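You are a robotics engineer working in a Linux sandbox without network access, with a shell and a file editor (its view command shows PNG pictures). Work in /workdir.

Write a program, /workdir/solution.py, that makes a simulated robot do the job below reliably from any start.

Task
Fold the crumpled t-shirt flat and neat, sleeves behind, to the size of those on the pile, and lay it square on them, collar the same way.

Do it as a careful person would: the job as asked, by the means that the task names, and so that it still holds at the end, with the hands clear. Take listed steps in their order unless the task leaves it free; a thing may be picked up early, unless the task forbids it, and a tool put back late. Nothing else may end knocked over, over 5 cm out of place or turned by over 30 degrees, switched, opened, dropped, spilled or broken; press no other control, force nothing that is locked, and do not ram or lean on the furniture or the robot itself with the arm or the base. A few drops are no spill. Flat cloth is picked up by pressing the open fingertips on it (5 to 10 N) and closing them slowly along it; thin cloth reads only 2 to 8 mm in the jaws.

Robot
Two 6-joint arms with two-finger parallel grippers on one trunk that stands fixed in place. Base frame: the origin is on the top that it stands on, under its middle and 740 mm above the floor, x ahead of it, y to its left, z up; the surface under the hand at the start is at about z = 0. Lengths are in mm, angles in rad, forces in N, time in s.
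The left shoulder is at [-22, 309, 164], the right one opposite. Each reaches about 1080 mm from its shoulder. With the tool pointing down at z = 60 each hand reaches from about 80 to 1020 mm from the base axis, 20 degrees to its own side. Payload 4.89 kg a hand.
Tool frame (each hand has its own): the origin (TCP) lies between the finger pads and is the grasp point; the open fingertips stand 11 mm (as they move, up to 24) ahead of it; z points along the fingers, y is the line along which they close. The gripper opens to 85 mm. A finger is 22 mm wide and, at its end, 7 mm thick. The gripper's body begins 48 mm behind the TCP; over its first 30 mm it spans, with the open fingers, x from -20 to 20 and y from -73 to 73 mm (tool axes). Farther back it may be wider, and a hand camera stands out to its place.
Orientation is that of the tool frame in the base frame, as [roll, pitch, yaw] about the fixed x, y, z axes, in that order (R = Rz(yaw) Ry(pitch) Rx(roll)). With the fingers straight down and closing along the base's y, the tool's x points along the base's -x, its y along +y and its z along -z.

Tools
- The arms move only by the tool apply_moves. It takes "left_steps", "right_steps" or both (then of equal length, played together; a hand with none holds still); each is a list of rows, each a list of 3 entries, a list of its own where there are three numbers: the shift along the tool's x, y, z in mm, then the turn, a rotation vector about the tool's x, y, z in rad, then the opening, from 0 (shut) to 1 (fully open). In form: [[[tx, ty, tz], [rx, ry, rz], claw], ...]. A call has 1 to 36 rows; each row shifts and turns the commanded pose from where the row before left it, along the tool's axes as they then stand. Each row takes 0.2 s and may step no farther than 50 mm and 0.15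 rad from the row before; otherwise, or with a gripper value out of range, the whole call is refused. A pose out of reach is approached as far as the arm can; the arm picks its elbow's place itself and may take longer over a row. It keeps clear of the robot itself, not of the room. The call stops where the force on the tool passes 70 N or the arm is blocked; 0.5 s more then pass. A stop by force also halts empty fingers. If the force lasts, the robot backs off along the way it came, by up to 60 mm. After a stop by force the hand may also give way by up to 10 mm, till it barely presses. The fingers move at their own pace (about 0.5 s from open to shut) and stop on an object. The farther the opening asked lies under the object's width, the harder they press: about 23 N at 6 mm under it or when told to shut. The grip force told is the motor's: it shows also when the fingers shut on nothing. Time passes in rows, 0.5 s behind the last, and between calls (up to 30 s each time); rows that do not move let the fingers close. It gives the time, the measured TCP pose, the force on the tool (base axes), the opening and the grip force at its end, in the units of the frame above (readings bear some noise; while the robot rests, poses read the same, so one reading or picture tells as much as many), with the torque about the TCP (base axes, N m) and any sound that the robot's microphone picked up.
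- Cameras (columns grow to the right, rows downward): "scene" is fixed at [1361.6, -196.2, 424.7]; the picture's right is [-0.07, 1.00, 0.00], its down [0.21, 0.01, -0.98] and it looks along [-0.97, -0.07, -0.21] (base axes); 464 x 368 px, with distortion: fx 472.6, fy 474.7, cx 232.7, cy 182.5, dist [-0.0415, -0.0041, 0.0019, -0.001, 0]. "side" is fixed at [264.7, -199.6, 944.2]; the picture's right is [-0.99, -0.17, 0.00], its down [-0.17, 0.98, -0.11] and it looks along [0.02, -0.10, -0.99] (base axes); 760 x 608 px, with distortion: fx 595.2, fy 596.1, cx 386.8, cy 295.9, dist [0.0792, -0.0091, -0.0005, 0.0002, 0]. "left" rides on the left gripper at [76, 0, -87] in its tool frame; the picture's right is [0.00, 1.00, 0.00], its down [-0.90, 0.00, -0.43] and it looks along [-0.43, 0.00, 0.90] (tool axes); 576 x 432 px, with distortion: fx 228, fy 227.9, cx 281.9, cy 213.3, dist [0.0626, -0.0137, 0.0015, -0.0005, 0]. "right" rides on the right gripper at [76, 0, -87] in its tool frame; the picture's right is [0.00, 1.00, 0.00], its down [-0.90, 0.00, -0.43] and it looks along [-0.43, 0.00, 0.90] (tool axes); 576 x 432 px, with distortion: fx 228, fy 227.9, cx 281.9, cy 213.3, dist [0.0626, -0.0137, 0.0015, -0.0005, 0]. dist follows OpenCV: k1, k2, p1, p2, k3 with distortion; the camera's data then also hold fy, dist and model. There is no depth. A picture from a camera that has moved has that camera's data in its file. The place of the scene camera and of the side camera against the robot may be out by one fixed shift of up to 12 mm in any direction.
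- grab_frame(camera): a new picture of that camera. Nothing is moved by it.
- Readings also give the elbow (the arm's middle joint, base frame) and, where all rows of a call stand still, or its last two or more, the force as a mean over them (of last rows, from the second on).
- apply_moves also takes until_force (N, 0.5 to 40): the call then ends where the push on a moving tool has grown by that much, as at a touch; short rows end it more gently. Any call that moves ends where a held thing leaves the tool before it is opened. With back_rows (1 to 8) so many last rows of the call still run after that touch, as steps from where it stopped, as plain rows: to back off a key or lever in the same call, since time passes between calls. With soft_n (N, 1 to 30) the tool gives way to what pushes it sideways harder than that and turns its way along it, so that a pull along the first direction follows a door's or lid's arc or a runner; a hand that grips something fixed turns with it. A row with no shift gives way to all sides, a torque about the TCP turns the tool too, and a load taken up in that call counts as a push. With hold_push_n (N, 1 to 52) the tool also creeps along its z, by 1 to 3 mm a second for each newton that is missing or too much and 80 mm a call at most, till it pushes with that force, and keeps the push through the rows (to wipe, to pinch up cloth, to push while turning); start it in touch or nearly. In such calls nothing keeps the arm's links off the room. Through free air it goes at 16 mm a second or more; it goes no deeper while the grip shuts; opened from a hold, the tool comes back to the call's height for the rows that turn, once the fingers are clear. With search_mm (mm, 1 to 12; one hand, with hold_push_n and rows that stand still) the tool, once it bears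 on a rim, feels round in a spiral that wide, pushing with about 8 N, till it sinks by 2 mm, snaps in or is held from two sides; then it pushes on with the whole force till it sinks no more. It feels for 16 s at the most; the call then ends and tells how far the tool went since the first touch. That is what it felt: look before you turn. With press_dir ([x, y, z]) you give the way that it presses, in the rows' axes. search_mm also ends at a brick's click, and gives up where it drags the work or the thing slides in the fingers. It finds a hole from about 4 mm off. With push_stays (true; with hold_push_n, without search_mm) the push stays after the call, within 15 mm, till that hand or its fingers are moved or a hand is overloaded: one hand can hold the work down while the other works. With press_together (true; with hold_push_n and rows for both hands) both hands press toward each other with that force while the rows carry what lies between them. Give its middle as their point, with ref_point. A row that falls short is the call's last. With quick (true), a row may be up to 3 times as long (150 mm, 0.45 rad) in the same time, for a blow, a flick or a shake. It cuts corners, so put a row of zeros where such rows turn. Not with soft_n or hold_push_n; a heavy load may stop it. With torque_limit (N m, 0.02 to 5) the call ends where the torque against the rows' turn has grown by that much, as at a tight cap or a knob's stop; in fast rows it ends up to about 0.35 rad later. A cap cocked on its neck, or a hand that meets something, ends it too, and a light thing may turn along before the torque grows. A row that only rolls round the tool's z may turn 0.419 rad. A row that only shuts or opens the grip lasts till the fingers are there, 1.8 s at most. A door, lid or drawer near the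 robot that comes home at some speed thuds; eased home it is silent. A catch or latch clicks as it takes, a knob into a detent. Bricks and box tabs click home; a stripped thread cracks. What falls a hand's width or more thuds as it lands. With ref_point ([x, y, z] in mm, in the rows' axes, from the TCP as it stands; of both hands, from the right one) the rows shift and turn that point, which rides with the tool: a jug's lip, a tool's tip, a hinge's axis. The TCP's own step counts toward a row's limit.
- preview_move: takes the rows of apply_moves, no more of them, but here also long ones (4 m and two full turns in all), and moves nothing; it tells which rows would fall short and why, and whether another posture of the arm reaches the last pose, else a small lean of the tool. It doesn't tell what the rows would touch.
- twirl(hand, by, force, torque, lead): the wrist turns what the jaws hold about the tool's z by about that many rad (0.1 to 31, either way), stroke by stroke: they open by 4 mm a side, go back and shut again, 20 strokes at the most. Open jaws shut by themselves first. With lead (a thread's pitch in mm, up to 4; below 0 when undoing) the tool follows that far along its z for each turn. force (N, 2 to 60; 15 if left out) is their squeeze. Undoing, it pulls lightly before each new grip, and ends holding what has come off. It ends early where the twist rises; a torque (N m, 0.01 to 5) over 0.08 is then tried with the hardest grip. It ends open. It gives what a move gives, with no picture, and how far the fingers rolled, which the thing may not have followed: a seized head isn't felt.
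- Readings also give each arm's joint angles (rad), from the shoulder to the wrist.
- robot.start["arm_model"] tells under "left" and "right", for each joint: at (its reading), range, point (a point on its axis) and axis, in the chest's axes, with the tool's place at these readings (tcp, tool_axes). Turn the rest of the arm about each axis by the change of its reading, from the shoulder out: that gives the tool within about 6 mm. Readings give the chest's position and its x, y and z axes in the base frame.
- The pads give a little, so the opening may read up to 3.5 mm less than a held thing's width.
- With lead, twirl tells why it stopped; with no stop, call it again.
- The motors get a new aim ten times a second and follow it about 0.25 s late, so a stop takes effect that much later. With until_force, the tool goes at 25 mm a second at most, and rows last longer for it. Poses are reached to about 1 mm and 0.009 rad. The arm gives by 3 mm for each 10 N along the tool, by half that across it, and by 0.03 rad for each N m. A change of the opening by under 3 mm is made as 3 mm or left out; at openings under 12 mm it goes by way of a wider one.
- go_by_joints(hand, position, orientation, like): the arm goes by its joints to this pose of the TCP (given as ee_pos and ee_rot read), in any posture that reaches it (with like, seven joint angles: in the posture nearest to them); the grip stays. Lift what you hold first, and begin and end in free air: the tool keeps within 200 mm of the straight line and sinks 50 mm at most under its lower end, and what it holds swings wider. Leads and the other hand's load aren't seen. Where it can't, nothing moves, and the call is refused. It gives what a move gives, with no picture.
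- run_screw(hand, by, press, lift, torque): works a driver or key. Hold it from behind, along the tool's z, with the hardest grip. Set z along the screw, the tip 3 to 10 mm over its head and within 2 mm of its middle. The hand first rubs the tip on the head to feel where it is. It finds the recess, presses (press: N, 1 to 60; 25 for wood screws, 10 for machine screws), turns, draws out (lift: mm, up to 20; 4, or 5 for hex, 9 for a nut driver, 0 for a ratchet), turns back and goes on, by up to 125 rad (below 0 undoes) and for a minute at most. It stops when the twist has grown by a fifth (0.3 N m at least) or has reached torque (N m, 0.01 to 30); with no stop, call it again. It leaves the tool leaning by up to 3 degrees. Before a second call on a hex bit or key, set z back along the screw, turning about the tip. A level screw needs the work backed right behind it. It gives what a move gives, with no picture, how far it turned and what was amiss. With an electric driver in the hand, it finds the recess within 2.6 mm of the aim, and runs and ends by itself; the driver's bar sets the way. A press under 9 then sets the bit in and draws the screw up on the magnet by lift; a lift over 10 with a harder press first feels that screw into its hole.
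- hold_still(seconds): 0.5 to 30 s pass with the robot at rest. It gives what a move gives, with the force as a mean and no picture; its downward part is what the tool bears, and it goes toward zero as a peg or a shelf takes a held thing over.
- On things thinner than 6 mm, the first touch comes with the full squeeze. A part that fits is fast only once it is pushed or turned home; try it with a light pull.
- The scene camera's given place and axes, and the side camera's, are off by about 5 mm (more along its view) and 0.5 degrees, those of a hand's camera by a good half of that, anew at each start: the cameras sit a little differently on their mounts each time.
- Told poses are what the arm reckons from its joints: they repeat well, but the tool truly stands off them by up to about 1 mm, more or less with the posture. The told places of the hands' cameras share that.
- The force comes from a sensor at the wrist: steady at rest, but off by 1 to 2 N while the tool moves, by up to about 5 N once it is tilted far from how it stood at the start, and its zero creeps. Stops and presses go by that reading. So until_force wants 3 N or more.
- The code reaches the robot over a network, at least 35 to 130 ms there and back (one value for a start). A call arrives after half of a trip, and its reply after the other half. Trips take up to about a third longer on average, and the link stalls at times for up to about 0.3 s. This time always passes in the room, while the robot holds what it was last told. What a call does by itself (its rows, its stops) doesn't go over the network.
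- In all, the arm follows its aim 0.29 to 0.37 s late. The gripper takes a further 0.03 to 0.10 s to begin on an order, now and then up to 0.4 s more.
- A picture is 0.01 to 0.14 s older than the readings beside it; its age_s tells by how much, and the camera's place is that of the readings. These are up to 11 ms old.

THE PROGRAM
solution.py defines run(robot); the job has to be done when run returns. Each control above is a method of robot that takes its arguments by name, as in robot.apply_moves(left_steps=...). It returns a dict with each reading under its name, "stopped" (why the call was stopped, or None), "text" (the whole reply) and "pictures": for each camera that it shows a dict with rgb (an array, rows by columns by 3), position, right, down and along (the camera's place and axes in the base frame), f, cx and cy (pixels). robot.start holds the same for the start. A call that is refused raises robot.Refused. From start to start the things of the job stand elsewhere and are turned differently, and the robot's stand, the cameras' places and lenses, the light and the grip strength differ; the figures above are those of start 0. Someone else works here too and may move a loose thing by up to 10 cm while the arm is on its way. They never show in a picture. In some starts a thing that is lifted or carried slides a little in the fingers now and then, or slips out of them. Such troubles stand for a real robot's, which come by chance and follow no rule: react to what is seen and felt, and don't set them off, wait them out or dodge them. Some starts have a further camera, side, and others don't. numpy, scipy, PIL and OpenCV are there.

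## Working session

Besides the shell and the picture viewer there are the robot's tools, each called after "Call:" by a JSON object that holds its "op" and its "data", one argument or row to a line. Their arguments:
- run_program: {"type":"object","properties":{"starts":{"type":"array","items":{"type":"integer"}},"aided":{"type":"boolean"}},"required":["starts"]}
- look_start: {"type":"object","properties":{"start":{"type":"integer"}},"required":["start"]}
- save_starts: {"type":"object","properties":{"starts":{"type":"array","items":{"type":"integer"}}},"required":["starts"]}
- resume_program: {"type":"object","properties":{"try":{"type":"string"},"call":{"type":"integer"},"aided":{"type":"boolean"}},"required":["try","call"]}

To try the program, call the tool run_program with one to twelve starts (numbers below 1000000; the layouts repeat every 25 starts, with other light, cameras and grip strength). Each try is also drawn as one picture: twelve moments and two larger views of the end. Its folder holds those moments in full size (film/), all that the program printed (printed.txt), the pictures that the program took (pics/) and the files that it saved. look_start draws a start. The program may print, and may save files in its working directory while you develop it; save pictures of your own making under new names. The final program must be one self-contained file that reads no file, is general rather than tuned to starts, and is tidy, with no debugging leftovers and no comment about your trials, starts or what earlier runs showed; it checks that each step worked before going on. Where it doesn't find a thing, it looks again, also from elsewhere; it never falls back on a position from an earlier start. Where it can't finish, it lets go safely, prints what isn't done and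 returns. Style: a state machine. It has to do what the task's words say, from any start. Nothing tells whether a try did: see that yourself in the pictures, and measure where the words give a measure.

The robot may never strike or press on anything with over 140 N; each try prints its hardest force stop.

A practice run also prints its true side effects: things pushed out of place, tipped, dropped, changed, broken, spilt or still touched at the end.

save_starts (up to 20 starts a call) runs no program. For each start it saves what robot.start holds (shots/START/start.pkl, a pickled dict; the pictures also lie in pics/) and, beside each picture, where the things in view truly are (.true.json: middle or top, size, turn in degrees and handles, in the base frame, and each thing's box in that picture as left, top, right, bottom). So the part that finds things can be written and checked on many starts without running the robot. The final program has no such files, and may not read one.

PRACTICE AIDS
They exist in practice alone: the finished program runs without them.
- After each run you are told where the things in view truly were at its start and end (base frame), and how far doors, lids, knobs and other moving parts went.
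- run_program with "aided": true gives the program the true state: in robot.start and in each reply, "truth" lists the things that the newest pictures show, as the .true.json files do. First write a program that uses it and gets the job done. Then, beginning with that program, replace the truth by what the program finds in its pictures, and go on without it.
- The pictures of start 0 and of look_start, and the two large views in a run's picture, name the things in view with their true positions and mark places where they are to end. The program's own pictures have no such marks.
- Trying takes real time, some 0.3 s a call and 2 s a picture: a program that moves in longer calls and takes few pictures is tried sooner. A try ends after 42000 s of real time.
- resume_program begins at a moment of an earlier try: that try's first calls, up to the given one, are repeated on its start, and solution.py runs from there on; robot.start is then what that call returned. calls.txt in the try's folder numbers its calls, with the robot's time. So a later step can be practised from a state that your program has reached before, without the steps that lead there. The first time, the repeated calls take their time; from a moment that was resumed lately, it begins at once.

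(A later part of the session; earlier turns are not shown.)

```bash
cd /workdir; ls; ls runs; cat src/core.py
```

```text
pics
runs
shots
solution.py
src
start0
tools
view
002_start1
004_start0
005_start0
005_start1
005_start2
006_start0
007_start0
007_start1
007_start10
007_start11
007_start12
007_start2
007_start3
007_start4
007_start5
007_start6
007_start8
007_start9
import math
from collections import namedtuple

import cv2
import numpy as np
from scipy.spatial.transform import Rotation

HANDS = ("left", "right")
OTHER = {"left": "right", "right": "left"}
QUARTER = math.pi / 2


def unit(v):
    v = np.asarray(v, float)
    return v / max(np.linalg.norm(v), 1e-9)


def dist(a, b):
    return float(np.linalg.norm(np.asarray(a, float)[:2] - np.asarray(b, float)[:2]))


def heading(v):
    return math.atan2(v[1], v[0])


def direction(angle):
    return np.array([math.cos(angle), math.sin(angle)])


def wrap(angle, period=2 * math.pi):
    return (angle + period / 2) % period - period / 2


def tool_axes(pose):
    """A pose is x, y, z, yaw and the lean (x, y) of the fingers out of straight down."""
    lean = Rotation.from_rotvec([pose[5], -pose[4], 0.0])
    return (lean * Rotation.from_euler("z", pose[3])).as_matrix() @ np.diag([-1.0, 1.0, -1.0])


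def pose_of(position, axes, near_yaw):
    z = axes[:, 2]
    lean = unit(z[:2]) * math.acos(np.clip(-z[2], -1, 1))
    upright = Rotation.from_rotvec([-lean[1], lean[0], 0.0]).as_matrix() @ axes
    yaw = near_yaw + wrap(heading(-upright[:, 0]) - near_yaw)
    return np.r_[position, yaw, lean]


class Arm:
    """Kinematics of one arm, and the pose and opening that it was last told."""
    JOINTS = [0, 1, 3, 4, 5, 6]
    WRIST = 242.0
    OFFSET = 133.0
    NEAREST = 290.0
    SPAN = 790.0
    LEANS = np.array([(x, y) for x in np.arange(-36, 37) for y in np.arange(-36, 37) if math.hypot(x, y) <= 36]) * 0.04

    def __init__(self, name, start):
        model, chest = start["arm_model"][name], np.array(start["chest position"])
        self.name = name
        self.zero = np.array(model["at"])[self.JOINTS]
        self.points = np.array(model["point"])[self.JOINTS] + chest
        self.axes = np.array([unit(a) for a in np.array(model["axis"])[self.JOINTS]])
        self.tcp = np.array(model["tcp"]) + chest
        self.base = self.points[0]
        self.pose = np.zeros(6)
        self.opening = 1.0
        self.holding = False
        self.read(start)
        self.pose = pose_of(self.position, self.turn, 0.0)

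    def read(self, reply):
        self.position = np.array(reply[self.name + "_ee_pos"], float)
        self.turn = Rotation.from_euler("xyz", reply[self.name + "_ee_rot"]).as_matrix()
        self.angles = np.array(reply[self.name + "_joint angles"])[self.JOINTS]
        self.force = np.array(reply[self.name + "_contact_force"], float)
        self.width = reply[self.name + "_width"]

    def limbs(self):
        """The arm as capsules: (end, end, radius)."""
        turn, shift, p, a = np.eye(3), np.zeros(3), [], []
        for point, axis, angle in zip(self.points, self.axes, self.angles - self.zero):
            p.append(turn @ point + shift)
            a.append(turn @ axis)
            step = Rotation.from_rotvec(axis * angle).as_matrix()
            shift, turn = shift + turn @ (point - step @ point), turn @ step
        out, z = unit(p[1] - p[0]), self.turn[:, 2]
        wrist = self.position - self.WRIST * z
        return [(p[0] * [1, 1, 0], p[0] + [0, 0, 20], 78), (p[0], p[1] + 25 * out, 68),
                (p[1], p[2] + 131 * out, 60), (p[2] + 156 * out, p[2], 68), (p[2], p[3], 50),
                (p[3] - 20 * out, p[4], 52), (p[4] + 20 * unit(p[4] - wrist), wrist, 52),
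                (wrist - 25 * z, self.position - 90 * z, 52),
                (self.position - 90 * z + 76 * self.turn[:, 0], self.position - 90 * z, 30),
                (self.position - 60 * z - 45 * self.turn[:, 1], self.position - 60 * z + 45 * self.turn[:, 1], 32),
                (self.position - 60 * z, self.position + 10 * z, 15 + self.width / 2)]

    def reaches(self, place, leans, slack=0.0):
        """For each lean of the tool, whether the arm gets to the place clear of its own base."""
        angle = np.maximum(np.linalg.norm(leans, axis=-1), 1e-6)
        z = np.stack([leans[..., 0] * np.sin(angle) / angle, leans[..., 1] * np.sin(angle) / angle, -np.cos(angle)], -1)
        wrist = np.asarray(place, float) - self.base - self.WRIST * z
        radius = np.maximum(np.hypot(wrist[..., 0], wrist[..., 1]), self.OFFSET + 1)
        plane = np.arctan2(wrist[..., 1], wrist[..., 0]) + np.sign(self.base[1]) * np.arcsin(self.OFFSET / radius)
        ahead = z[..., 0] * np.cos(plane) + z[..., 1] * np.sin(plane)
        outward = np.arctan2(ahead, -z[..., 2])
        span = np.hypot(np.sqrt(radius ** 2 - self.OFFSET ** 2) - 100 * np.cos(outward),
                        wrist[..., 2] - 100 * np.sin(outward))
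        nearest = self.NEAREST - (60 * np.clip(outward, 0, 1) if place[2] > 600 else 0)
        return (radius > nearest - slack) & (span < self.SPAN + slack) & (np.hypot(ahead, z[..., 2]) > 0.45)

    def lean_for(self, place, along=None, prefer=(0.0, 0.0), slack=0.0):
        """The lean nearest to the preferred one, best along a given line, that reaches a place."""
        prefer = np.asarray(prefer, float)
        if self.reaches(place, prefer, slack):
            return prefer
        leans = self.LEANS[self.reaches(place, self.LEANS, slack)]
        if not len(leans):
            return unit(np.asarray(place[:2]) - self.base[:2]) * 1.2
        cost = np.linalg.norm(leans - prefer, axis=1)
        if along is not None:
            cost += 2.5 * np.abs((leans - prefer) @ [-along[1], along[0]])
        return leans[np.argmin(cost)]

    def way(self, begin, end, count):
        """Evenly spaced poses from one to another, leaning where the straight way is out of reach."""
        poses = np.linspace(begin, end, count + 1)
        knots = np.linspace(begin, end, 7)
        if not all(self.reaches(knot[:3], knot[4:], 15.0) for knot in knots[1:-1]):
            for knot in knots[1:-1]:
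                knot[4:] = self.lean_for(knot[:3], prefer=knot[4:], slack=5.0)
            for axis in (4, 5):
                poses[:, axis] = np.interp(np.linspace(0, 6, count + 1), range(7), knots[:, axis])
        return poses

    def at(self, place, yaw=None, along=None, prefer=(0.0, 0.0)):
        return np.r_[place, self.pose[3] if yaw is None else yaw, self.lean_for(place, along, prefer)]


class Rig:
    """Both arms: straight moves, pinches and pictures."""

    def __init__(self, robot):
        self.robot = robot
        self.arm = {hand: Arm(hand, robot.start) for hand in HANDS}

    def __getitem__(self, hand):
        return self.arm[hand]

    def play(self, rows, **options):
        reply = self.robot.apply_moves(**{hand + "_steps": r for hand, r in rows.items()}, **options)
        for arm in self.arm.values():
            arm.read(reply)
        return reply["stopped"]

    def resync(self, hands, always=False):
        for hand in hands:
            arm = self.arm[hand]
            off = Rotation.from_matrix(arm.turn.T @ tool_axes(arm.pose)).magnitude()
            if off > 0.06:
                arm.pose = pose_of(arm.position, arm.turn, arm.pose[3])
            elif always or np.linalg.norm(arm.position - arm.pose[:3]) > 9:
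                arm.pose = np.r_[arm.position, arm.pose[3:]]

    def move(self, paths, pace=48.0, opening=None, **options):
        """Moves the hands together through their poses; gives the reason if they were stopped."""
        legs = max(len(path) for path in paths.values())
        paces = np.broadcast_to(pace, legs)
        quick = paces.max() > 50
        track = {hand: [self.arm[hand].pose] for hand in paths}
        for k in range(legs):
            ends = {hand: np.asarray(path[min(k, len(path) - 1)], float) for hand, path in paths.items()}
            count = max(math.ceil(np.linalg.norm((end - track[hand][-1])[:3]) / paces[k]) for hand, end in ends.items())
            while True:
                count = max(count, 1)
                legs_of = {hand: self.arm[hand].way(track[hand][-1], end, count) for hand, end in ends.items()}
                steps = np.concatenate([np.diff(leg, axis=0) for leg in legs_of.values()])
                turn = np.hypot(steps[:, 3], np.linalg.norm(steps[:, 4:], axis=1)).max()
                if turn < (0.27 if quick else 0.12) or count > 60:
                    break
                count += 1
            for hand, leg in legs_of.items():
                track[hand] += list(leg[1:])
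        rows = {}
        for hand, poses in track.items():
            arm = self.arm[hand]
            arm.opening = (opening or {}).get(hand, arm.opening)
            axes = [tool_axes(pose) for pose in poses]
            rows[hand] = [[(axes[i].T @ (poses[i + 1] - poses[i])[:3]).tolist(),
                           Rotation.from_matrix(axes[i].T @ axes[i + 1]).as_rotvec().tolist(), arm.opening]
                          for i in range(len(poses) - 1)]
        if quick:
            options["quick"] = True
        total = len(next(iter(rows.values())))
        for first in range(0, total, 36):
            stopped = self.play({hand: r[first:first + 36] for hand, r in rows.items()}, **options)
            for hand in paths:
                self.arm[hand].pose = track[hand][min(first + 36, total)]
                if stopped:
                    poses = track[hand][first:first + 37]
                    self.arm[hand].pose = min(poses, key=lambda p: np.linalg.norm(p[:3] - self.arm[hand].position))
            self.resync(paths, always=bool(stopped))
            if stopped:
                return stopped
        return None

    def shut(self, hands, push=6.0):
        """Presses the open fingertips on what lies under them and closes them along it."""
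        self.play({hand: [[[0, 0, 0], [0, 0, 0], 0.0]] for hand in hands}, hold_push_n=push)
        self.resync(hands, always=True)
        for hand in hands:
            self.arm[hand].opening = 0.0
            self.arm[hand].holding = self.arm[hand].width > 0.8

    def open(self, hands, opening=0.45):
        self.play({hand: [[[0, 0, 0], [0, 0, 0], opening]] for hand in hands})
        for hand in hands:
            self.arm[hand].opening = opening
            self.arm[hand].holding = False

    def picture(self, camera):
        picture = self.robot.grab_frame(camera=camera)["pictures"][camera]
        return View(picture, camera, self.arm)


class View:
    """One picture, with what of it is hidden by the robot."""

    def __init__(self, picture, camera, arms):
        self.rgb = np.asarray(picture["rgb"])
        self.place = np.array(picture["position"], float)
        self.axes = np.array([picture[k] for k in ("right", "down", "along")], float)
        self.focal = np.array([picture["f"], picture.get("fy", picture["f"])], float)
        self.centre = np.array([picture["cx"], picture["cy"]], float)
        self.lens = list(picture.get("dist", [0.0] * 5))
        smooth = cv2.GaussianBlur(self.rgb.astype(np.float32), (0, 0), 0.6) + 6
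        self.tint = np.log(smooth[..., 2] / smooth[..., 0])
        self.clear = np.ones(self.rgb.shape[:2], np.uint8)
        for hand, arm in arms.items():
            self.hide(arm.limbs()[:5] if hand == camera else arm.limbs())
        if camera in HANDS:
            tips = arms[camera].position + 27 * arms[camera].turn[:, 2] + 14 * arms[camera].turn[:, 0]
            self.clear[int(self.project(tips)[1]):] = 0

    def hide(self, limbs):
        rim = [direction(a) for a in np.linspace(0, 2 * math.pi, 12, endpoint=False)]
        for a, b, radius in limbs:
            for ball in np.linspace(a, b, int(np.linalg.norm(b - a) / 25) + 2):
                ray = ball - self.place
                far = np.linalg.norm(ray)
                if far < 1.1 * radius:
                    continue
                side = unit(np.cross(ray, self.axes[0] + 0.01))
                up = np.cross(unit(ray), side)
                ring = ball + np.array(rim) @ [side, up] * radius / math.sqrt(1 - (radius / far) ** 2)
                u, v, ok = self.project(ring)
                if ok.sum() >= 3:
                    cv2.fillConvexPoly(self.clear, cv2.convexHull(np.c_[u, v][ok].astype(np.int32)), 0)

    def project(self, points):
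        local = (np.asarray(points, np.float32) - self.place.astype(np.float32)) @ self.axes.T.astype(np.float32)
        depth = np.maximum(local[..., 2], 1.0)
        x, y = local[..., 0] / depth, local[..., 1] / depth
        r2 = np.minimum(x * x + y * y, 4.0)
        k1, k2, p1, p2, k3 = self.lens
        gain = 1 + r2 * (k1 + r2 * (k2 + r2 * k3))
        u = (x * gain + 2 * p1 * x * y + p2 * (r2 + 2 * x * x)) * float(self.focal[0]) + float(self.centre[0])
        v = (y * gain + 2 * p2 * x * y + p1 * (r2 + 2 * y * y)) * float(self.focal[1]) + float(self.centre[1])
        return u, v, (local[..., 2] > 1) & (x * x + y * y < 36)


class Plan:
    """Pictures laid together as seen from straight above, at one height."""

    def __init__(self, views, low=(-100, -1000), high=(800, 620), z=4.0, cell=2.0):
        self.low, self.cell = np.array(low, float), cell
        xs, ys = (np.arange(a, b, cell, dtype=np.float32) for a, b in zip(low, high))
        grid = np.stack(np.broadcast_arrays(xs[:, None], ys[None, :], np.float32(z)), -1)
        self.xy = grid[..., :2]
        best = np.zeros(grid.shape[:2], np.float32)
        self.tint = np.zeros_like(best)
        self.rgb = np.zeros(grid.shape, np.uint8)
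        for view in views:
            u, v, ok = view.project(grid)
            u, v = np.where(ok, u, -9).astype(np.float32), v.astype(np.float32)
            seen = cv2.remap(view.clear, u, v, cv2.INTER_NEAREST) > 0
            seen &= (u > 2) & (v > 2) & (u < view.rgb.shape[1] - 3) & (v < view.rgb.shape[0] - 3)
            ray = grid - view.place.astype(np.float32)
            worth = seen * np.abs(ray[..., 2]) * 1e6 / np.einsum("ijk,ijk->ij", ray, ray) ** 1.5
            better = worth > best
            best[better] = worth[better]
            self.tint[better] = cv2.remap(view.tint, u, v, cv2.INTER_LINEAR)[better]
            self.rgb[better] = cv2.remap(view.rgb, u, v, cv2.INTER_LINEAR)[better]
        self.seen = best > 0

    def places(self, pixels):
        return self.low + np.asarray(pixels, float).reshape(-1, 2)[:, ::-1] * self.cell

    def pixels(self, places):
        return np.round((np.asarray(places, float).reshape(-1, 2) - self.low)[:, ::-1] / self.cell).astype(np.int32)
```

```bash
cd /workdir; cat src/dev.py; cat src/e4.py; cat tools/lib.py; cat tools/show.py; cat tools/mock.py
```

```text
import pickle, time
class DevRobot:
    def __init__(s,robot):
        s.r=robot; s.start=robot.start; s.Refused=robot.Refused; s.t0=time.time(); s.f=open('log.txt','w'); s.n=0; s.last=dict(robot.start); s.tag=''; s.calls=0
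    def log(s,*a): print(*a,file=s.f,flush=True)
    def shirt(s):
        t=[t for t in (s.last.get('truth') or []) if 'neck' in t]
        return t[0] if t else None
    def apply_moves(s,**kw):
        rep=s.r.apply_moves(**kw); s.calls+=1
        s.last.update({k:v for k,v in rep.items() if k!='truth'})
        n=max(len(v) for k,v in kw.items() if k.endswith('steps'))
        f=lambda v:'['+' '.join('%.0f'%x for x in v)+']'
        g=lambda v:'['+' '.join('%.1f'%x for x in v)+']'
        s.log(f"#{s.calls} [{time.time()-s.t0:5.0f}] t={rep['time']} {s.tag} n={n} {'push' if 'hold_push_n' in kw else ''}",*[f"{h[0].upper()}{f(rep[h+'_ee_pos'])} w{rep[h+'_width']} F{g(rep[h+'_contact_force'])}" for h in HANDS], 'STOP '+rep['stopped'] if rep['stopped'] else '')
        known=('time','left_','right_','chest','left joints','right joints')
        extra=[l for l in rep['text'].split('\n') if not l.startswith(known)]
        if extra: s.log('     text:',' | '.join(extra)[:500])
        return rep
    def grab_frame(s,camera):
        rep=s.r.grab_frame(camera=camera); s.calls+=1
        if rep.get('truth'): s.last['truth']=rep['truth']
        s.n+=1
        p=dict(rep['pictures'][camera]); p['state']={k:v for k,v in s.last.items() if k not in('pictures','text')}; p['camera']=camera
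        p['png']=cv2.imencode('.png',np.asarray(p.pop('rgb')))[1]
        pickle.dump(p,open(f'p{s.n:03d}_{s.tag}_{camera}.pkl','wb'))
        t=s.shirt()
        s.log(f"#{s.calls} pic {s.n} {camera} {s.tag}",([[round(x) for x in c] for c in t['own_corners']+[t['neck']]],t['lies_open']) if t and rep.get('truth') else '')
        return rep
    def __getattr__(s,name):
        def call(**kw):
            s.calls+=1
            return getattr(s.r,name)(**kw)
        return call

LAY={(309,-197):0,(304,-154):1,(289,-202):2,(281,-151):3,(270,-202):4,(284,-181):5,(298,-200):6,(241,-172):7,(286,-156):8,(326,-277):9,(274,-186):10,(296,-235):11,(338,-174):12,(284,-185):13,(244,-181):14,(261,-191):15,(275,-183):16,(286,-202):17,(322,-139):18,(305,-229):19,(340,-270):20,(293,-207):21,(346,-225):22,(314,-205):23,(260,-186):24}
def layout(r):
    c=r.shirt()['centre']; return LAY[min(LAY,key=lambda k:dist(k,c))]
def pinch(g,pts,yaws,op=0.5,zs=32,over=90):
    g.move({h:[g[h].at([*p[:2],over],yaws[h]),g[h].at([*p[:2],55],yaws[h]),g[h].at([*p[:2],zs],yaws[h])] for h,p in pts.items()},pace=[70,40,12],opening={h:op for h in pts})
    g.shut(list(pts))
def look(g,r,tag,hands=HANDS,yl=-80,yr=-580):
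    r.tag=tag
    T={'left':[330,yl,480],'right':[340,yr,480]}
    g.move({h:[g[h].at(g[h].pose[:3]+[0,0,80]),g[h].at(T[h],0.0)] for h in hands},pace=80)
    vs=[g.picture(h) for h in hands]
    g.picture('side')
    return Plan(vs)
def clothmask(pl):
    t=np.median(pl.tint[pl.seen&(pl.xy[...,0]<540)&(pl.xy[...,0]>150)&(pl.xy[...,1]<-850)]) if False else np.percentile(pl.tint[pl.seen&(pl.xy[...,0]<540)&(pl.xy[...,0]>150)],20)
    m=((pl.tint>t+0.5)&pl.seen&(pl.xy[...,0]<640)).astype('u1')
    return cv2.morphologyEx(m,cv2.MORPH_OPEN,np.ones((3,3),'u1'))
def blob(pl,m,pile=None):
    if pile is not None: m=m*(pile==0)
    n,lab,st,cen=cv2.connectedComponentsWithStats(m)
    k=[i for i in range(1,n) if st[i,4]>2000]
    i=min(k,key=lambda i:dist(pl.places(cen[i])[0],(330,-300)))
    return (lab==i).astype('u1')
def stretch(g,r,target=7,most=4):
    for i in range(most):
        u=unit(np.r_[(g['left'].pose-g['right'].pose)[:2],0])
        T=(g['right'].force-g['left'].force)@u/2
        r.log('span',round(dist(g['left'].position,g['right'].position)),'tension',round(T,1))
        if T>target-3: break
        d=20 if T<1.5 else 10
        g.move({'left':[g['left'].at(g['left'].pose[:3]+u*d,along=[1,0])],'right':[g['right'].at(g['right'].pose[:3]-u*d,along=[1,0])]})
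def two(g,pl,pr,**kw):
    return g.move({'left':[g['left'].at(p,**kw) for p in pl],'right':[g['right'].at(p,**kw) for p in pr]},pace=kw.get('pace',60))
def sidetest(g,r,var):
    t=r.shirt(); C=t['own_corners']
    iR,iL={0:(1,2),1:(1,2),2:(0,1),3:(3,2)}[var]
    g.move({'left':[g['left'].at([400,120,300],0.0)],'right':[g['right'].at([*C[iR][:2],150],0.0)]},pace=90)
    r.tag='a'; pinch(g,{'right':C[iR]},{'right':0.0},0.4)
    p=np.array(C[iR],float)
    g.move({'right':[g['right'].at([p[0]+20,p[1]-20,170]),g['right'].at([480,p[1]-260 if var>1 else -330,170])]},pace=60)
    g.picture('side'); C=r.shirt()['own_corners']
    pinch(g,{'left':C[iL]},{'left':0.0},0.4)
    span={0:480,1:480,2:410,3:640}[var]; yc={0:-330,1:-330,2:-130,3:-260}[var]
    yl=max(yc+span/2,-20); yr=yl-span
    r.tag='hang'
    g.move({'left':[g['left'].at([400,yl-60,300]),g['left'].at([520,yl,760],along=[1,0])],'right':[g['right'].at([450,yr+60,300]),g['right'].at([520,yr,760],along=[1,0])]},pace=70)
    stretch(g,r); g.picture('scene')
    span=dist(g['left'].pose,g['right'].pose); yl,yr=yc+span/2,yc-span/2
    if var==0: yl-=40; yr-=40
    X=[1,0]
    r.tag='drag'
    g.move({'left':[g['left'].at([640,yl+40,520],along=X),g['left'].at([610,yl,70],along=X)],'right':[g['right'].at([640,yr+40,520],along=X),g['right'].at([610,yr,70],along=X)]},pace=70)
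    if var in(0,1):
        dx=110; dy=span-math.sqrt(span**2-dx**2)
        g.move({'left':[g['left'].at([170-dx+30,yl-dy,45])],'right':[g['right'].at([200,yr,45])]},pace=48)
    elif var==2:
        g.move({'left':[g['left'].at(p) for p in ([300,yl,120],[250,yl,400])],'right':[g['right'].at(p,along=X) for p in ([300,yr,120],[250,yr,400])]},pace=48)
        g.picture('side'); g.picture('scene')
        g.move({'left':[g['left'].at(p) for p in ([260,yl,200],[410,yl,50])],'right':[g['right'].at(p,along=X) for p in ([260,yr,200],[410,yr,50])]},pace=48)
    else:
        g.move({'left':[g['left'].at([200,yl,45])],'right':[g['right'].at([200,yr,45])]},pace=48)
    g.open(HANDS)
    look(g,r,'laid'); g.picture('scene')
def ropetest(g,r,var):
    pl=look(g,r,'heap',yl=0); m=clothmask(pl); b=blob(pl,m)
    pile=cv2.dilate((m*(b==0)*(pl.xy[...,1]>60)).astype('u1'),np.ones((15,15),'u1'))
    P=pl.xy[b>0]; c=P.mean(0)
    d=[None,(1,0),(0,1),(0,-1)][var%4]
    p=c if d is None else P[np.argmax(P@np.array(d))]
    p=p+unit(c-p)*22 if d is not None else p
    yaw=0.0 if var<4 else -QUARTER
    for k in range(2):
        r.tag=f'rope{k}'
        g.move({'left':[g['left'].at([380,200,400],0.0)],'right':[g['right'].at([*p,200],yaw)]},pace=90)
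        pinch(g,{'right':p},{'right':yaw},0.5)
        R=g['right']
        y0=-330 if k==0 else -120
        g.move({'right':[R.at([p[0]+10,p[1],300]),R.at([520,y0,860],along=[1,0])]},pace=75)
        g.picture('scene')
        end=[380,y0-560,150] if k==0 else [380,y0-660,120]
        g.move({'right':[R.at([480,y0-60,740],along=[1,0]),R.at(end)]},pace=55)
        if k==0:
            g.open(['right']); pl=look(g,r,'laid0',yl=-100,yr=-620)
        else: pl=look(g,r,'laid1',hands=['left'],yl=-100)
        b=blob(pl,clothmask(pl),pile); P=pl.xy[b>0]
        tip=P[np.argmax(np.linalg.norm(P-end[:2],axis=1))]
        near=P[np.linalg.norm(P-tip,axis=1)<60].mean(0)
        p=tip+unit(near-tip)*16
        r.log('tip',tip,p)
    r.tag='diag'
    g.move({'left':[g['left'].at([*p,170],-yaw)]},pace=90); g.picture('left')
    pinch(g,{'left':p},{'left':-yaw},0.5)
    X=[1,0]
    g.move({'left':[g['left'].at([400,-50,250]),g['left'].at([540,60,700],along=X)],'right':[g['right'].at([400,-660,250]),g['right'].at([540,-620,700],along=X)]},pace=70)
    stretch(g,r,most=4); g.picture('scene')
    yl,yr=g['left'].pose[1],g['right'].pose[1]; s=yl-70; yl-=s; yr-=s
    g.move({'left':[g['left'].at(p,along=X) for p in ([650,yl,520],[610,yl,70],[170,yl,45])],'right':[g['right'].at(p,along=X) for p in ([650,yr,520],[610,yr,70],[170,yr,45])]},pace=[70,70,50])
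    g.open(HANDS); look(g,r,'diaglaid'); g.picture('scene')
def run(robot):
    r=DevRobot(robot); g=Rig(r); L=layout(r); r.log('layout',L,time.ctime())
    if L<4: sidetest(g,r,L)
    else: ropetest(g,r,{4:0,5:1,6:2,8:3,9:4,10:5,11:6,12:7}[L])
    r.log(time.ctime())
import sys,pickle,glob,cv2,numpy as np
sys.path.insert(0,'/workdir/tools'); sys.path.insert(0,'/workdir/src')
from sheet import sheet
import core
def loadp(f):
    p=pickle.load(open(f,'rb'))
    if 'png' in p: p['rgb']=cv2.imdecode(p['png'],1)
    return p
def loadview(f,mod=core):
    p=loadp(f); st=p['state']
    arms={h:mod.Arm(h,st) for h in mod.HANDS}
    v=mod.View(p,p['camera'],arms); v.state=st; v.arms=arms
    return v
def top(plan,im=None,marks=(),scale=1.0,label=''):
    im=(plan.rgb if im is None else im)[::-1,::-1,::-1].copy()
    im=cv2.resize(im,None,fx=scale,fy=scale,interpolation=cv2.INTER_AREA if scale<1 else cv2.INTER_CUBIC)
    H,W=plan.seen.shape
    def px(p): return (int(((W-1)-(p[1]-plan.low[1])/plan.cell+0.5)*scale),int(((H-1)-(p[0]-plan.low[0])/plan.cell+0.5)*scale))
    for x in range(-300,1000,100):
        for y in range(-1100,800,100): cv2.circle(im,px((x,y)),1,(0,0,255),-1)
        cv2.putText(im,str(x),(2,px((x,0))[1]+3),0,0.33,(0,200,255),1)
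    for y in range(-1100,800,100): cv2.putText(im,str(y),(px((0,y))[0]-12,im.shape[0]-3),0,0.33,(0,200,255),1)
    for m in marks:
        if isinstance(m[0],str):
            cv2.circle(im,px(m[1]),3,(0,255,255),1); cv2.putText(im,m[0],(px(m[1])[0]+4,px(m[1])[1]-3),0,0.4,(0,255,255),1)
        else:
            cv2.polylines(im,[np.array([px(q) for q in m[0]])],True,m[1],1)
    cv2.putText(im,label,(30,14),0,0.5,(255,0,255),1)
    return im
def truthmarks(st):
    t=[t for t in (st.get('truth') or []) if 'neck' in t]
    if not t: return []
    return [(n,c) for n,c in zip(['HR','HL','SL','SR','N'],t[0]['own_corners']+[t[0]['neck']])]
import sys,glob,pickle,cv2,numpy as np
sys.path.insert(0,'/workdir/tools')
from sheet import sheet
def load(f):
    if f.endswith('.pkl'):
        p=pickle.load(open(f,'rb')); return (cv2.imdecode(p['png'],1) if 'png' in p else p['rgb'])[:,:,::-1].copy()
    return cv2.imread(f)
if __name__=='__main__':
    cols=int(sys.argv[1]); w=int(sys.argv[2]); ims=[]
    for f in sys.argv[3:]:
        im=load(f); im=cv2.resize(im,(w,int(im.shape[0]*w/im.shape[1])),interpolation=cv2.INTER_AREA if im.shape[1]>w else cv2.INTER_CUBIC)
        t=f.split('/'); cv2.putText(im,(t[1] if len(t)>2 else '')+' '+t[-1][:-4],(3,14),0,0.45,(0,0,255),1); ims.append(im)
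    cv2.imwrite('/workdir/view/a.png',sheet(ims,cols,w))
"""Kinematics-only stand-in for the robot: checks row limits and reach, without cloth."""
import sys,pickle,json,os,numpy as np,importlib.util
sys.path.insert(0,'/workdir/tools')
from kin import Kin
from scipy.spatial.transform import Rotation as Rot
class Mock:
    class Refused(Exception): pass
    def __init__(s,n):
        d=pickle.load(open(f'/workdir/shots/{n}/start.pkl','rb')); s.start=d
        d['truth']=json.load(open(f'/workdir/shots/{n}/pics/000_side.true.json'))['things']
        s.K={h:Kin(d['arm_model'][h],np.array(d['chest position'])) for h in('left','right')}
        s.q={h:s.K[h].at.copy() for h in s.K}; s.p={h:np.array(d[h+'_ee_pos']) for h in s.K}; s.R={h:Rot.from_euler('xyz',d[h+'_ee_rot']).as_matrix() for h in s.K}
        s.w={h:85. for h in s.K}; s.t=0
        from geo import ortho
        s.tex=ortho(d['pictures']['side']); s.tex[s.tex.sum(2)==0]=(200,195,175)
    def rep(s):
        r={'stopped':None,'text':'','time':round(s.t,1),'pictures':{}}
        for h in s.K:
            r[h+'_ee_pos']=s.p[h].round(1).tolist(); r[h+'_ee_rot']=Rot.from_matrix(s.R[h]).as_euler('xyz').tolist()
            q=s.q[h]; r[h+'_joint angles']=[q[0],q[1],0,*q[2:]]; r[h+'_contact_force']=[0,0,0]; r[h+'_width']=s.w[h]
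        return r
    def apply_moves(s,**kw):
        k=3 if kw.get('quick') else 1
        ns=[len(kw[h+'_steps']) for h in s.K if h+'_steps' in kw]; assert len(set(ns))==1 and 1<=ns[0]<=36
        s.t+=0.2*ns[0]+0.8+(1 if 'hold_push_n' in kw else 0)
        for h in s.K:
            bad=[]
            for d,rv,o in kw.get(h+'_steps',[]):
                assert np.linalg.norm(d)<=50*k+1e-6 and np.linalg.norm(rv)<=0.15*k and 0<=o<=1,(d,rv,o)
                s.p[h]=s.p[h]+s.R[h]@d; s.R[h]=s.R[h]@Rot.from_rotvec(rv).as_matrix(); s.w[h]=round(max(o*85,3),1)
                s.q[h],e=s.K[h].ik(s.p[h],s.R[h],s.q[h])
                W=s.p[h]-242*s.R[h][:,2]
                if e>2 or np.linalg.norm((W-s.K[h].pt[0])[:2])<255 or abs(np.sin(s.q[h][4]))<0.25: bad.append((s.p[h].round().tolist(),round(e),round(np.linalg.norm((W-s.K[h].pt[0])[:2])),s.q[h].round(2).tolist()))
            if bad: print('REACH',round(s.t),h,len(bad),bad[0],bad[-1])
        return s.rep()
    def grab_frame(s,camera):
        import cv2
        p=dict(s.start['pictures'][camera])
        if camera in s.K:
            R=s.R[camera]; p['position']=s.p[camera]+R@[76,0,-87]; p['right']=R@[0,1,0]; p['down']=R@[-.903,0,-.43]; p['along']=R@[-.43,0,.903]; p['dist']=np.zeros(5)
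            v,u=np.mgrid[:432,:576]; ray=((u-p['cx'])/p['f'])[...,None]*p['right']+((v-p['cy'])/p['f'])[...,None]*p['down']+p['along']
            P=p['position']-ray*(p['position'][2]/np.minimum(ray[...,2:],-1e-3))
            p['rgb']=cv2.remap(s.tex,((800-P[...,1])/2).astype('f4'),((900-P[...,0])/2).astype('f4'),1,borderValue=(200,195,175))
        r=s.rep(); r['pictures']={camera:p}; r['truth']=s.start['truth']; return r
    def preview_move(s,**kw): return {'text':'every row is in reach'}
    def hold_still(s,seconds): s.t+=seconds; return s.rep()
if __name__=='__main__':
    spec=importlib.util.spec_from_file_location('solution','/workdir/solution.py'); m=importlib.util.module_from_spec(spec); spec.loader.exec_module(m)
    os.makedirs('/tmp/mock',exist_ok=True); os.chdir('/tmp/mock')
    for n in sys.argv[1:]:
        r=Mock(int(n)); m.run(r); print('start',n,'sim time',round(r.t))
```

```bash
cd /workdir; for s in 0 3 4; do echo == $s; cat runs/007_start$s/log.txt | cut -c1-220; done; ls runs/007_start0 runs/007_start0/film
```

```text
== 0
layout 0 Mon Dec 28 20:22:10 2026
#1 [    4] t=1.8  n=5  L[399 120 300] w85.2 F[0.1 0.0 -0.2] R[265 -102 150] w85.2 F[0.8 -0.8 -0.9] 
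#2 [   34] t=3.4 a n=4  L[400 120 300] w85.2 F[0.2 -0.3 -0.2] R[267 -101 34] w34.5 F[-0.5 0.1 1.1] 
#3 [  451] t=9.1 a n=1 push L[399 120 300] w85.2 F[0.2 -0.3 0.1] R[267 -102 32] w6.0 F[0.1 -1.4 5.9] 
#4 [  575] t=11.5 a n=8  L[400 120 300] w85.2 F[0.2 -0.1 0.0] R[479 -330 167] w2.0 F[-0.3 0.1 -1.1] 
#5 pic 1 side a ([[373, -237, 34], [477, -331, 154], [250, -194, 34], [401, -250, 35], [217, -292, 35]], 0.23)
#6 [  706] t=14.2 a n=9  L[250 -194 32] w34.5 F[0.4 0.1 1.4] R[479 -330 167] w2.0 F[0.0 0.0 -1.1] 
#7 [  832] t=15.9 a n=1 push L[250 -194 32] w4.8 F[-0.6 -0.7 6.0] R[479 -330 167] w2.0 F[0.0 0.1 -1.2] 
#8 [ 1035] t=19.1 hang n=12  L[519 -20 757] w4.4 F[2.3 -5.0 -0.4] R[518 -500 757] w2.0 F[0.3 0.1 -3.8] 
span 480 tension 2.6
#9 [ 1082] t=20.1 hang n=1  L[520 -10 758] w4.4 F[1.2 -6.6 0.2] R[519 -510 757] w2.0 F[0.9 0.8 -3.8] 
span 500 tension 3.7
#10 [ 1119] t=21.0 hang n=1  L[519 -1 758] w4.4 F[1.9 -6.9 0.0] R[519 -520 757] w2.0 F[0.9 2.2 -3.5] 
span 520 tension 4.6
#11 pic 2 scene hang ([[557, -513, 258], [524, -521, 745], [536, -1, 746], [482, 6, 270], [524, -23, 642]], 0.12)
#12 [ 1244] t=24.1 drag n=11  L[610 -109 68] w4.4 F[-0.1 -1.5 -0.5] R[609 -630 67] w2.0 F[0.6 0.3 -1.4] 
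#13 [ 1467] t=27.1 drag n=11  L[90 -122 43] w4.4 F[1.9 -0.1 1.8] R[199 -629 42] w2.0 F[0.3 0.0 -0.7] 
#14 [ 1531] t=28.4 drag n=1  L[89 -121 42] w38.4 F[0.5 0.8 0.9] R[199 -630 42] w38.0 F[0.6 -0.5 -0.5] 
#15 [ 1579] t=29.6 laid n=7  L[109 -118 151] w38.4 F[-0.5 0.4 -0.9] R[215 -624 162] w38.0 F[0.6 -1.0 -1.1] 
     text: left hand out of reach, approached as far as the arm can: row 2 (row 2: the arm would meet the other arm; short by 36.0 mm and 0.0 rad) | right hand out of reach, approached as far as the arm can: row 2 (row 2
#16 pic 3 left laid ([[600, -525, -63], [188, -662, 14], [113, -110, 39], [520, -60, 11], [150, -125, 2]], 0.67)
#17 pic 4 right laid ([[600, -525, -63], [188, -662, 14], [113, -110, 39], [520, -60, 11], [150, -125, 2]], 0.67)
#18 pic 5 side laid ([[600, -525, -63], [189, -662, 14], [113, -110, 39], [520, -60, 11], [150, -125, 2]], 0.67)
#19 pic 6 scene laid ([[600, -525, -63], [188, -662, 14], [113, -110, 39], [520, -60, 11], [150, -125, 2]], 0.67)
Mon Dec 28 20:48:51 2026
== 3
layout 3 Mon Dec 28 20:22:09 2026
#1 [    4] t=2.1  n=6  L[400 120 300] w85.1 F[0.1 0.0 0.3] R[362 -158 150] w85.1 F[-0.2 -0.3 0.0] 
#2 [   36] t=3.7 a n=4  L[400 120 300] w85.1 F[-0.2 -0.1 0.1] R[362 -158 33] w33.8 F[-0.8 0.1 5.9] 
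#3 [  127] t=4.8 a n=1 push L[400 120 300] w85.1 F[-0.1 0.0 0.3] R[362 -158 34] w4.2 F[-0.5 1.6 6.2] 
#4 [  313] t=7.2 a n=8  L[400 120 300] w85.1 F[0.1 -0.1 -0.1] R[479 -418 168] w3.4 F[-0.1 0.7 -0.3] 
#5 pic 1 side a ([[354, -144, 36], [242, -127, 36], [279, -217, 38], [482, -417, 161], [328, -350, 44]], 0.36)
#6 [  477] t=10.2 a n=9  L[279 -217 33] w35.0 F[0.6 0.2 2.4] R[479 -418 168] w3.4 F[-0.6 0.3 0.4] 
#7 [  993] t=15.9 a n=1 push L[279 -219 32] w6.8 F[-0.3 -0.3 5.7] R[479 -418 168] w3.4 F[-0.5 0.6 0.3] 
#8 [ 1203] t=19.2 hang n=13  L[511 58 727] w0.0 F[-0.7 1.2 1.0] R[514 -576 728] w3.4 F[-1.0 -0.2 -0.8] STOP stopped in row 13 (left hand): the held thing left the tool; the commanded pose is now the measured one
     text: stopped in row 13 (left hand): the held thing left the tool; the commanded pose is now the measured one
span 634 tension -0.7
#9 [ 1247] t=20.4 hang n=2  L[511 78 727] w0.0 F[-0.8 0.2 1.9] R[514 -595 729] w3.4 F[-0.8 0.5 -0.9] 
span 674 tension 0.1
#10 [ 1321] t=21.3 hang n=1  L[511 99 727] w0.0 F[-0.4 0.6 1.0] R[514 -616 728] w3.4 F[-0.4 0.4 -1.1] 
span 715 tension -0.1
#11 [ 1377] t=22.5 hang n=1  L[511 118 726] w0.0 F[-0.6 0.0 0.7] R[514 -636 729] w3.4 F[-0.3 0.4 -1.1] 
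span 754 tension 0.2
#12 [ 1416] t=23.5 hang n=1  L[511 138 726] w0.0 F[-0.6 0.6 1.1] R[514 -656 729] w3.4 F[-0.4 0.7 -0.8] 
#13 pic 2 scene hang ([[549, -757, 201], [568, -643, -42], [481, -634, 36], [520, -655, 725], [491, -711, 373]], 0.08)
#14 [ 1526] t=26.7 drag n=11  L[607 138 70] w0.0 F[0.5 -0.2 0.1] R[580 -658 67] w3.4 F[-0.4 0.2 -0.2] 
#15 [ 1686] t=30.1 drag n=9  L[197 137 46] w0.0 F[0.1 0.1 0.0] R[200 -657 62] w3.4 F[3.0 0.2 0.3] 
#16 [ 1792] t=32.3 drag n=1  L[197 138 46] w38.0 F[-0.3 -0.8 0.6] R[200 -658 62] w38.4 F[0.6 0.4 0.2] 
#17 [ 1823] t=34.5 laid n=7  L[328 -80 481] w38.0 F[0.0 0.3 -0.2] R[358 -579 474] w38.4 F[-0.1 0.1 -0.1] 
#18 pic 3 left laid ([[468, -494, -734], [634, -756, -738], [518, -624, -739], [841, -666, -739], [586, -760, -671]], 0.19)
#19 pic 4 right laid ([[468, -494, -734], [634, -756, -738], [518, -624, -739], [841, -666, -739], [586, -760, -671]], 0.19)
#20 pic 5 side laid ([[468, -494, -734], [634, -756, -738], [518, -624, -739], [841, -666, -739], [586, -760, -671]], 0.19)
#21 pic 6 scene laid 
Mon Dec 28 20:52:38 2026
== 4
layout 4 Mon Dec 28 20:22:11 2026
#1 [    4] t=1.9 heap n=5  L[330 -0 480] w85.1 F[0.3 0.7 0.2] R[340 -580 480] w85.1 F[0.3 0.4 -0.3] 
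#2 pic 1 left heap ([[303, -164, 36], [183, -144, 38], [218, -232, 35], [349, -184, 43], [242, -333, 35]], 0.29)
#3 pic 2 right heap ([[303, -164, 36], [183, -144, 38], [218, -232, 35], [349, -184, 43], [242, -333, 35]], 0.29)
#4 pic 3 side heap ([[303, -164, 36], [183, -144, 38], [218, -232, 35], [349, -184, 43], [242, -333, 35]], 0.29)
#5 [   13] t=4.4 rope0 n=6  L[380 200 401] w85.1 F[-0.1 -0.3 0.3] R[272 -194 200] w85.1 F[0.9 0.1 0.0] 
#6 [   41] t=6.1 rope0 n=5  L[380 200 401] w85.1 F[-0.3 -0.2 0.2] R[273 -194 32] w42.9 F[0.4 0.2 0.7] 
#7 [  212] t=8.4 rope0 n=1 push L[380 200 401] w85.1 F[0.0 -0.2 0.2] R[274 -193 29] w2.6 F[-0.2 0.4 5.5] 
#8 [  405] t=11.8 rope0 n=13  L[380 200 401] w85.1 F[0.0 0.0 0.3] R[520 -331 858] w2.3 F[-1.3 2.0 -4.0] 
#9 pic 4 scene rope0 ([[533, -321, 866], [591, -350, 455], [511, -308, 462], [663, -357, 467], [540, -395, 518]], 0.09)
#10 [  596] t=16.2 rope0 n=18  L[380 200 401] w85.1 F[0.1 0.1 0.3] R[379 -889 148] w2.3 F[-0.1 -0.1 -0.4] 
#11 [  646] t=17.3 rope0 n=1  L[380 200 401] w85.1 F[-0.1 -0.2 0.3] R[380 -889 148] w38.3 F[-0.2 0.2 0.0] 
#12 [  684] t=19.3 laid0 n=6  L[329 -100 480] w85.1 F[-0.2 0.1 0.6] R[340 -620 478] w38.3 F[0.3 -0.2 -0.1] 
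#13 pic 5 left laid0 ([[349, -883, 69], [432, -650, 2], [352, -631, 2], [495, -629, 1], [377, -743, 7]], 0.19)
#14 pic 6 right laid0 ([[349, -883, 69], [432, -650, 2], [352, -631, 2], [495, -629, 1], [377, -743, 7]], 0.19)
#15 pic 7 side laid0 ([[349, -883, 69], [432, -650, 2], [352, -631, 2], [495, -629, 1], [377, -743, 7]], 0.19)
tip [ 496. -622.] [ 491.95264306 -637.47962861]
#16 [  694] t=22.2 rope1 n=4  L[380 200 401] w85.1 F[-0.4 0.1 0.1] R[491 -638 198] w38.3 F[0.2 -0.4 -0.4] 
#17 [  739] t=24.1 rope1 n=5  L[380 200 401] w85.1 F[-0.4 0.0 0.0] R[491 -638 31] w42.9 F[-0.1 -0.1 1.0] 
#18 [  862] t=26.0 rope1 n=1 push L[380 200 401] w85.1 F[-0.4 -0.2 0.2] R[491 -638 30] w5.6 F[-0.1 0.8 5.2] 
#19 [ 1111] t=30.8 rope1 n=15  L[380 200 401] w85.1 F[-0.3 0.0 0.1] R[521 -120 857] w5.6 F[-2.9 1.8 -4.2] 
#20 pic 8 scene rope1 ([[568, -158, 321], [593, -193, 90], [530, -140, 170], [554, -118, 859], [483, -91, 500]], 0.09)
#21 [ 1377] t=35.4 rope1 n=19  L[380 200 401] w85.1 F[-0.1 -0.3 -0.1] R[380 -780 118] w5.6 F[0.1 0.6 -0.8] 
#22 [ 1456] t=37.2 laid1 n=5  L[330 -100 480] w85.1 F[-0.2 0.0 -0.1] R[381 -781 118] w5.6 F[0.1 0.6 -0.5] 
#23 pic 9 left laid1 ([[446, -328, 16], [566, -303, -60], [438, -264, 1], [398, -778, 89], [380, -542, 2]], 0.3)
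#24 pic 10 side laid1 ([[446, -328, 16], [566, -303, -60], [438, -264, 1], [398, -778, 89], [380, -542, 2]], 0.3)
tip [ 554. -212.] [ 548.68744771 -227.09227578]
#25 [ 1537] t=39.2 diag n=5  L[548 -227 170] w85.1 F[-0.2 0.3 0.4] R[381 -781 117] w5.6 F[0.1 0.8 -0.7] 
#26 pic 11 left diag ([[446, -328, 16], [566, -303, -60], [438, -264, 1], [399, -778, 89], [380, -542, 2]], 0.3)
#27 [ 1622] t=41.0 diag n=5  L[548 -227 32] w42.2 F[-0.4 0.5 1.1] R[381 -781 117] w5.6 F[0.2 0.6 -0.5] 
#28 [ 1724] t=43.4 diag n=1 push L[549 -227 27] w1.7 F[0.1 0.8 6.0] R[381 -781 117] w5.6 F[0.1 0.7 -0.4] 
#29 [ 1844] t=46.6 diag n=12  L[539 60 698] w1.7 F[-0.7 -1.1 0.1] R[541 -620 698] w5.6 F[0.3 2.7 -2.1] 
span 680 tension 1.9
#30 [ 1879] t=47.5 diag n=1  L[539 70 698] w1.7 F[-0.7 -2.2 -0.1] R[540 -630 697] w5.6 F[0.3 3.3 -2.1] 
span 700 tension 2.8
#31 [ 1919] t=48.5 diag n=1  L[540 80 697] w1.7 F[-0.3 -2.9 0.0] R[541 -640 697] w5.9 F[0.7 4.3 -2.5] 
span 719 tension 3.6
#32 [ 1984] t=49.9 diag n=1  L[539 90 698] w0.0 F[-0.6 0.4 0.6] R[541 -651 697] w5.6 F[0.6 0.7 -2.2] STOP stopped in row 1 (left hand): the held thing left the tool; the commanded pose is now the measured one
     text: stopped in row 1 (left hand): the held thing left the tool; the commanded pose is now the measured one
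span 741 tension 0.1
#33 [ 2016] t=50.7 diag n=1  L[539 106 698] w0.0 F[-0.2 0.4 0.6] R[541 -666 698] w5.6 F[0.3 0.9 -2.3] STOP stopped in row 1 (left hand): the held thing left the tool; the commanded pose is now the measured one
     text: stopped in row 1 (left hand): the held thing left the tool; the commanded pose is now the measured one
#34 pic 12 scene diag ([[543, -501, 171], [547, -545, 3], [495, -527, 23], [570, -664, 681], [549, -559, 355]], 0.1)
#35 [ 2224] t=55.6 diag n=20  L[180 69 39] w0.0 F[0.2 -0.2 0.4] R[163 -705 49] w5.6 F[1.9 -0.2 -0.3] 
#36 [ 2282] t=56.7 diag n=1  L[180 68 39] w38.0 F[0.2 0.1 0.0] R[163 -705 49] w38.3 F[1.0 -0.1 -0.2] 
#37 [ 2330] t=58.8 diaglaid n=7  L[323 -79 482] w38.0 F[0.2 0.4 0.5] R[337 -580 481] w38.3 F[0.5 0.6 0.0] 
#38 pic 13 left diaglaid ([[599, -592, -738], [646, -722, -739], [551, -699, -734], [814, -736, -729], [590, -810, -688]], 0.18)
#39 pic 14 right diaglaid ([[599, -592, -738], [646, -722, -739], [551, -699, -734], [814, -736, -729], [590, -810, -688]], 0.18)
#40 pic 15 side diaglaid ([[599, -592, -738], [646, -722, -739], [551, -699, -734], [814, -736, -729], [590, -810, -688]], 0.18)
#41 pic 16 scene diaglaid ([[599, -592, -738], [646, -722, -739], [551, -699, -734], [814, -736, -729], [590, -810, -688]], 0.18)
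Mon Dec 28 21:01:07 2026
runs/007_start0:
calls.txt
film
film.png
log.txt
p001_a_side.pkl
p002_hang_scene.pkl
p003_laid_left.pkl
p004_laid_right.pkl
p005_laid_side.pkl
p006_laid_scene.pkl
pics
printed.txt
solution.py

runs/007_start0/film:
00_0s.png
01_9s.png
02_9s.png
03_14s.png
04_20s.png
05_20s.png
06_21s.png
07_21s.png
08_27s.png
09_30s.png
10_30s.png
11_30s.png
```

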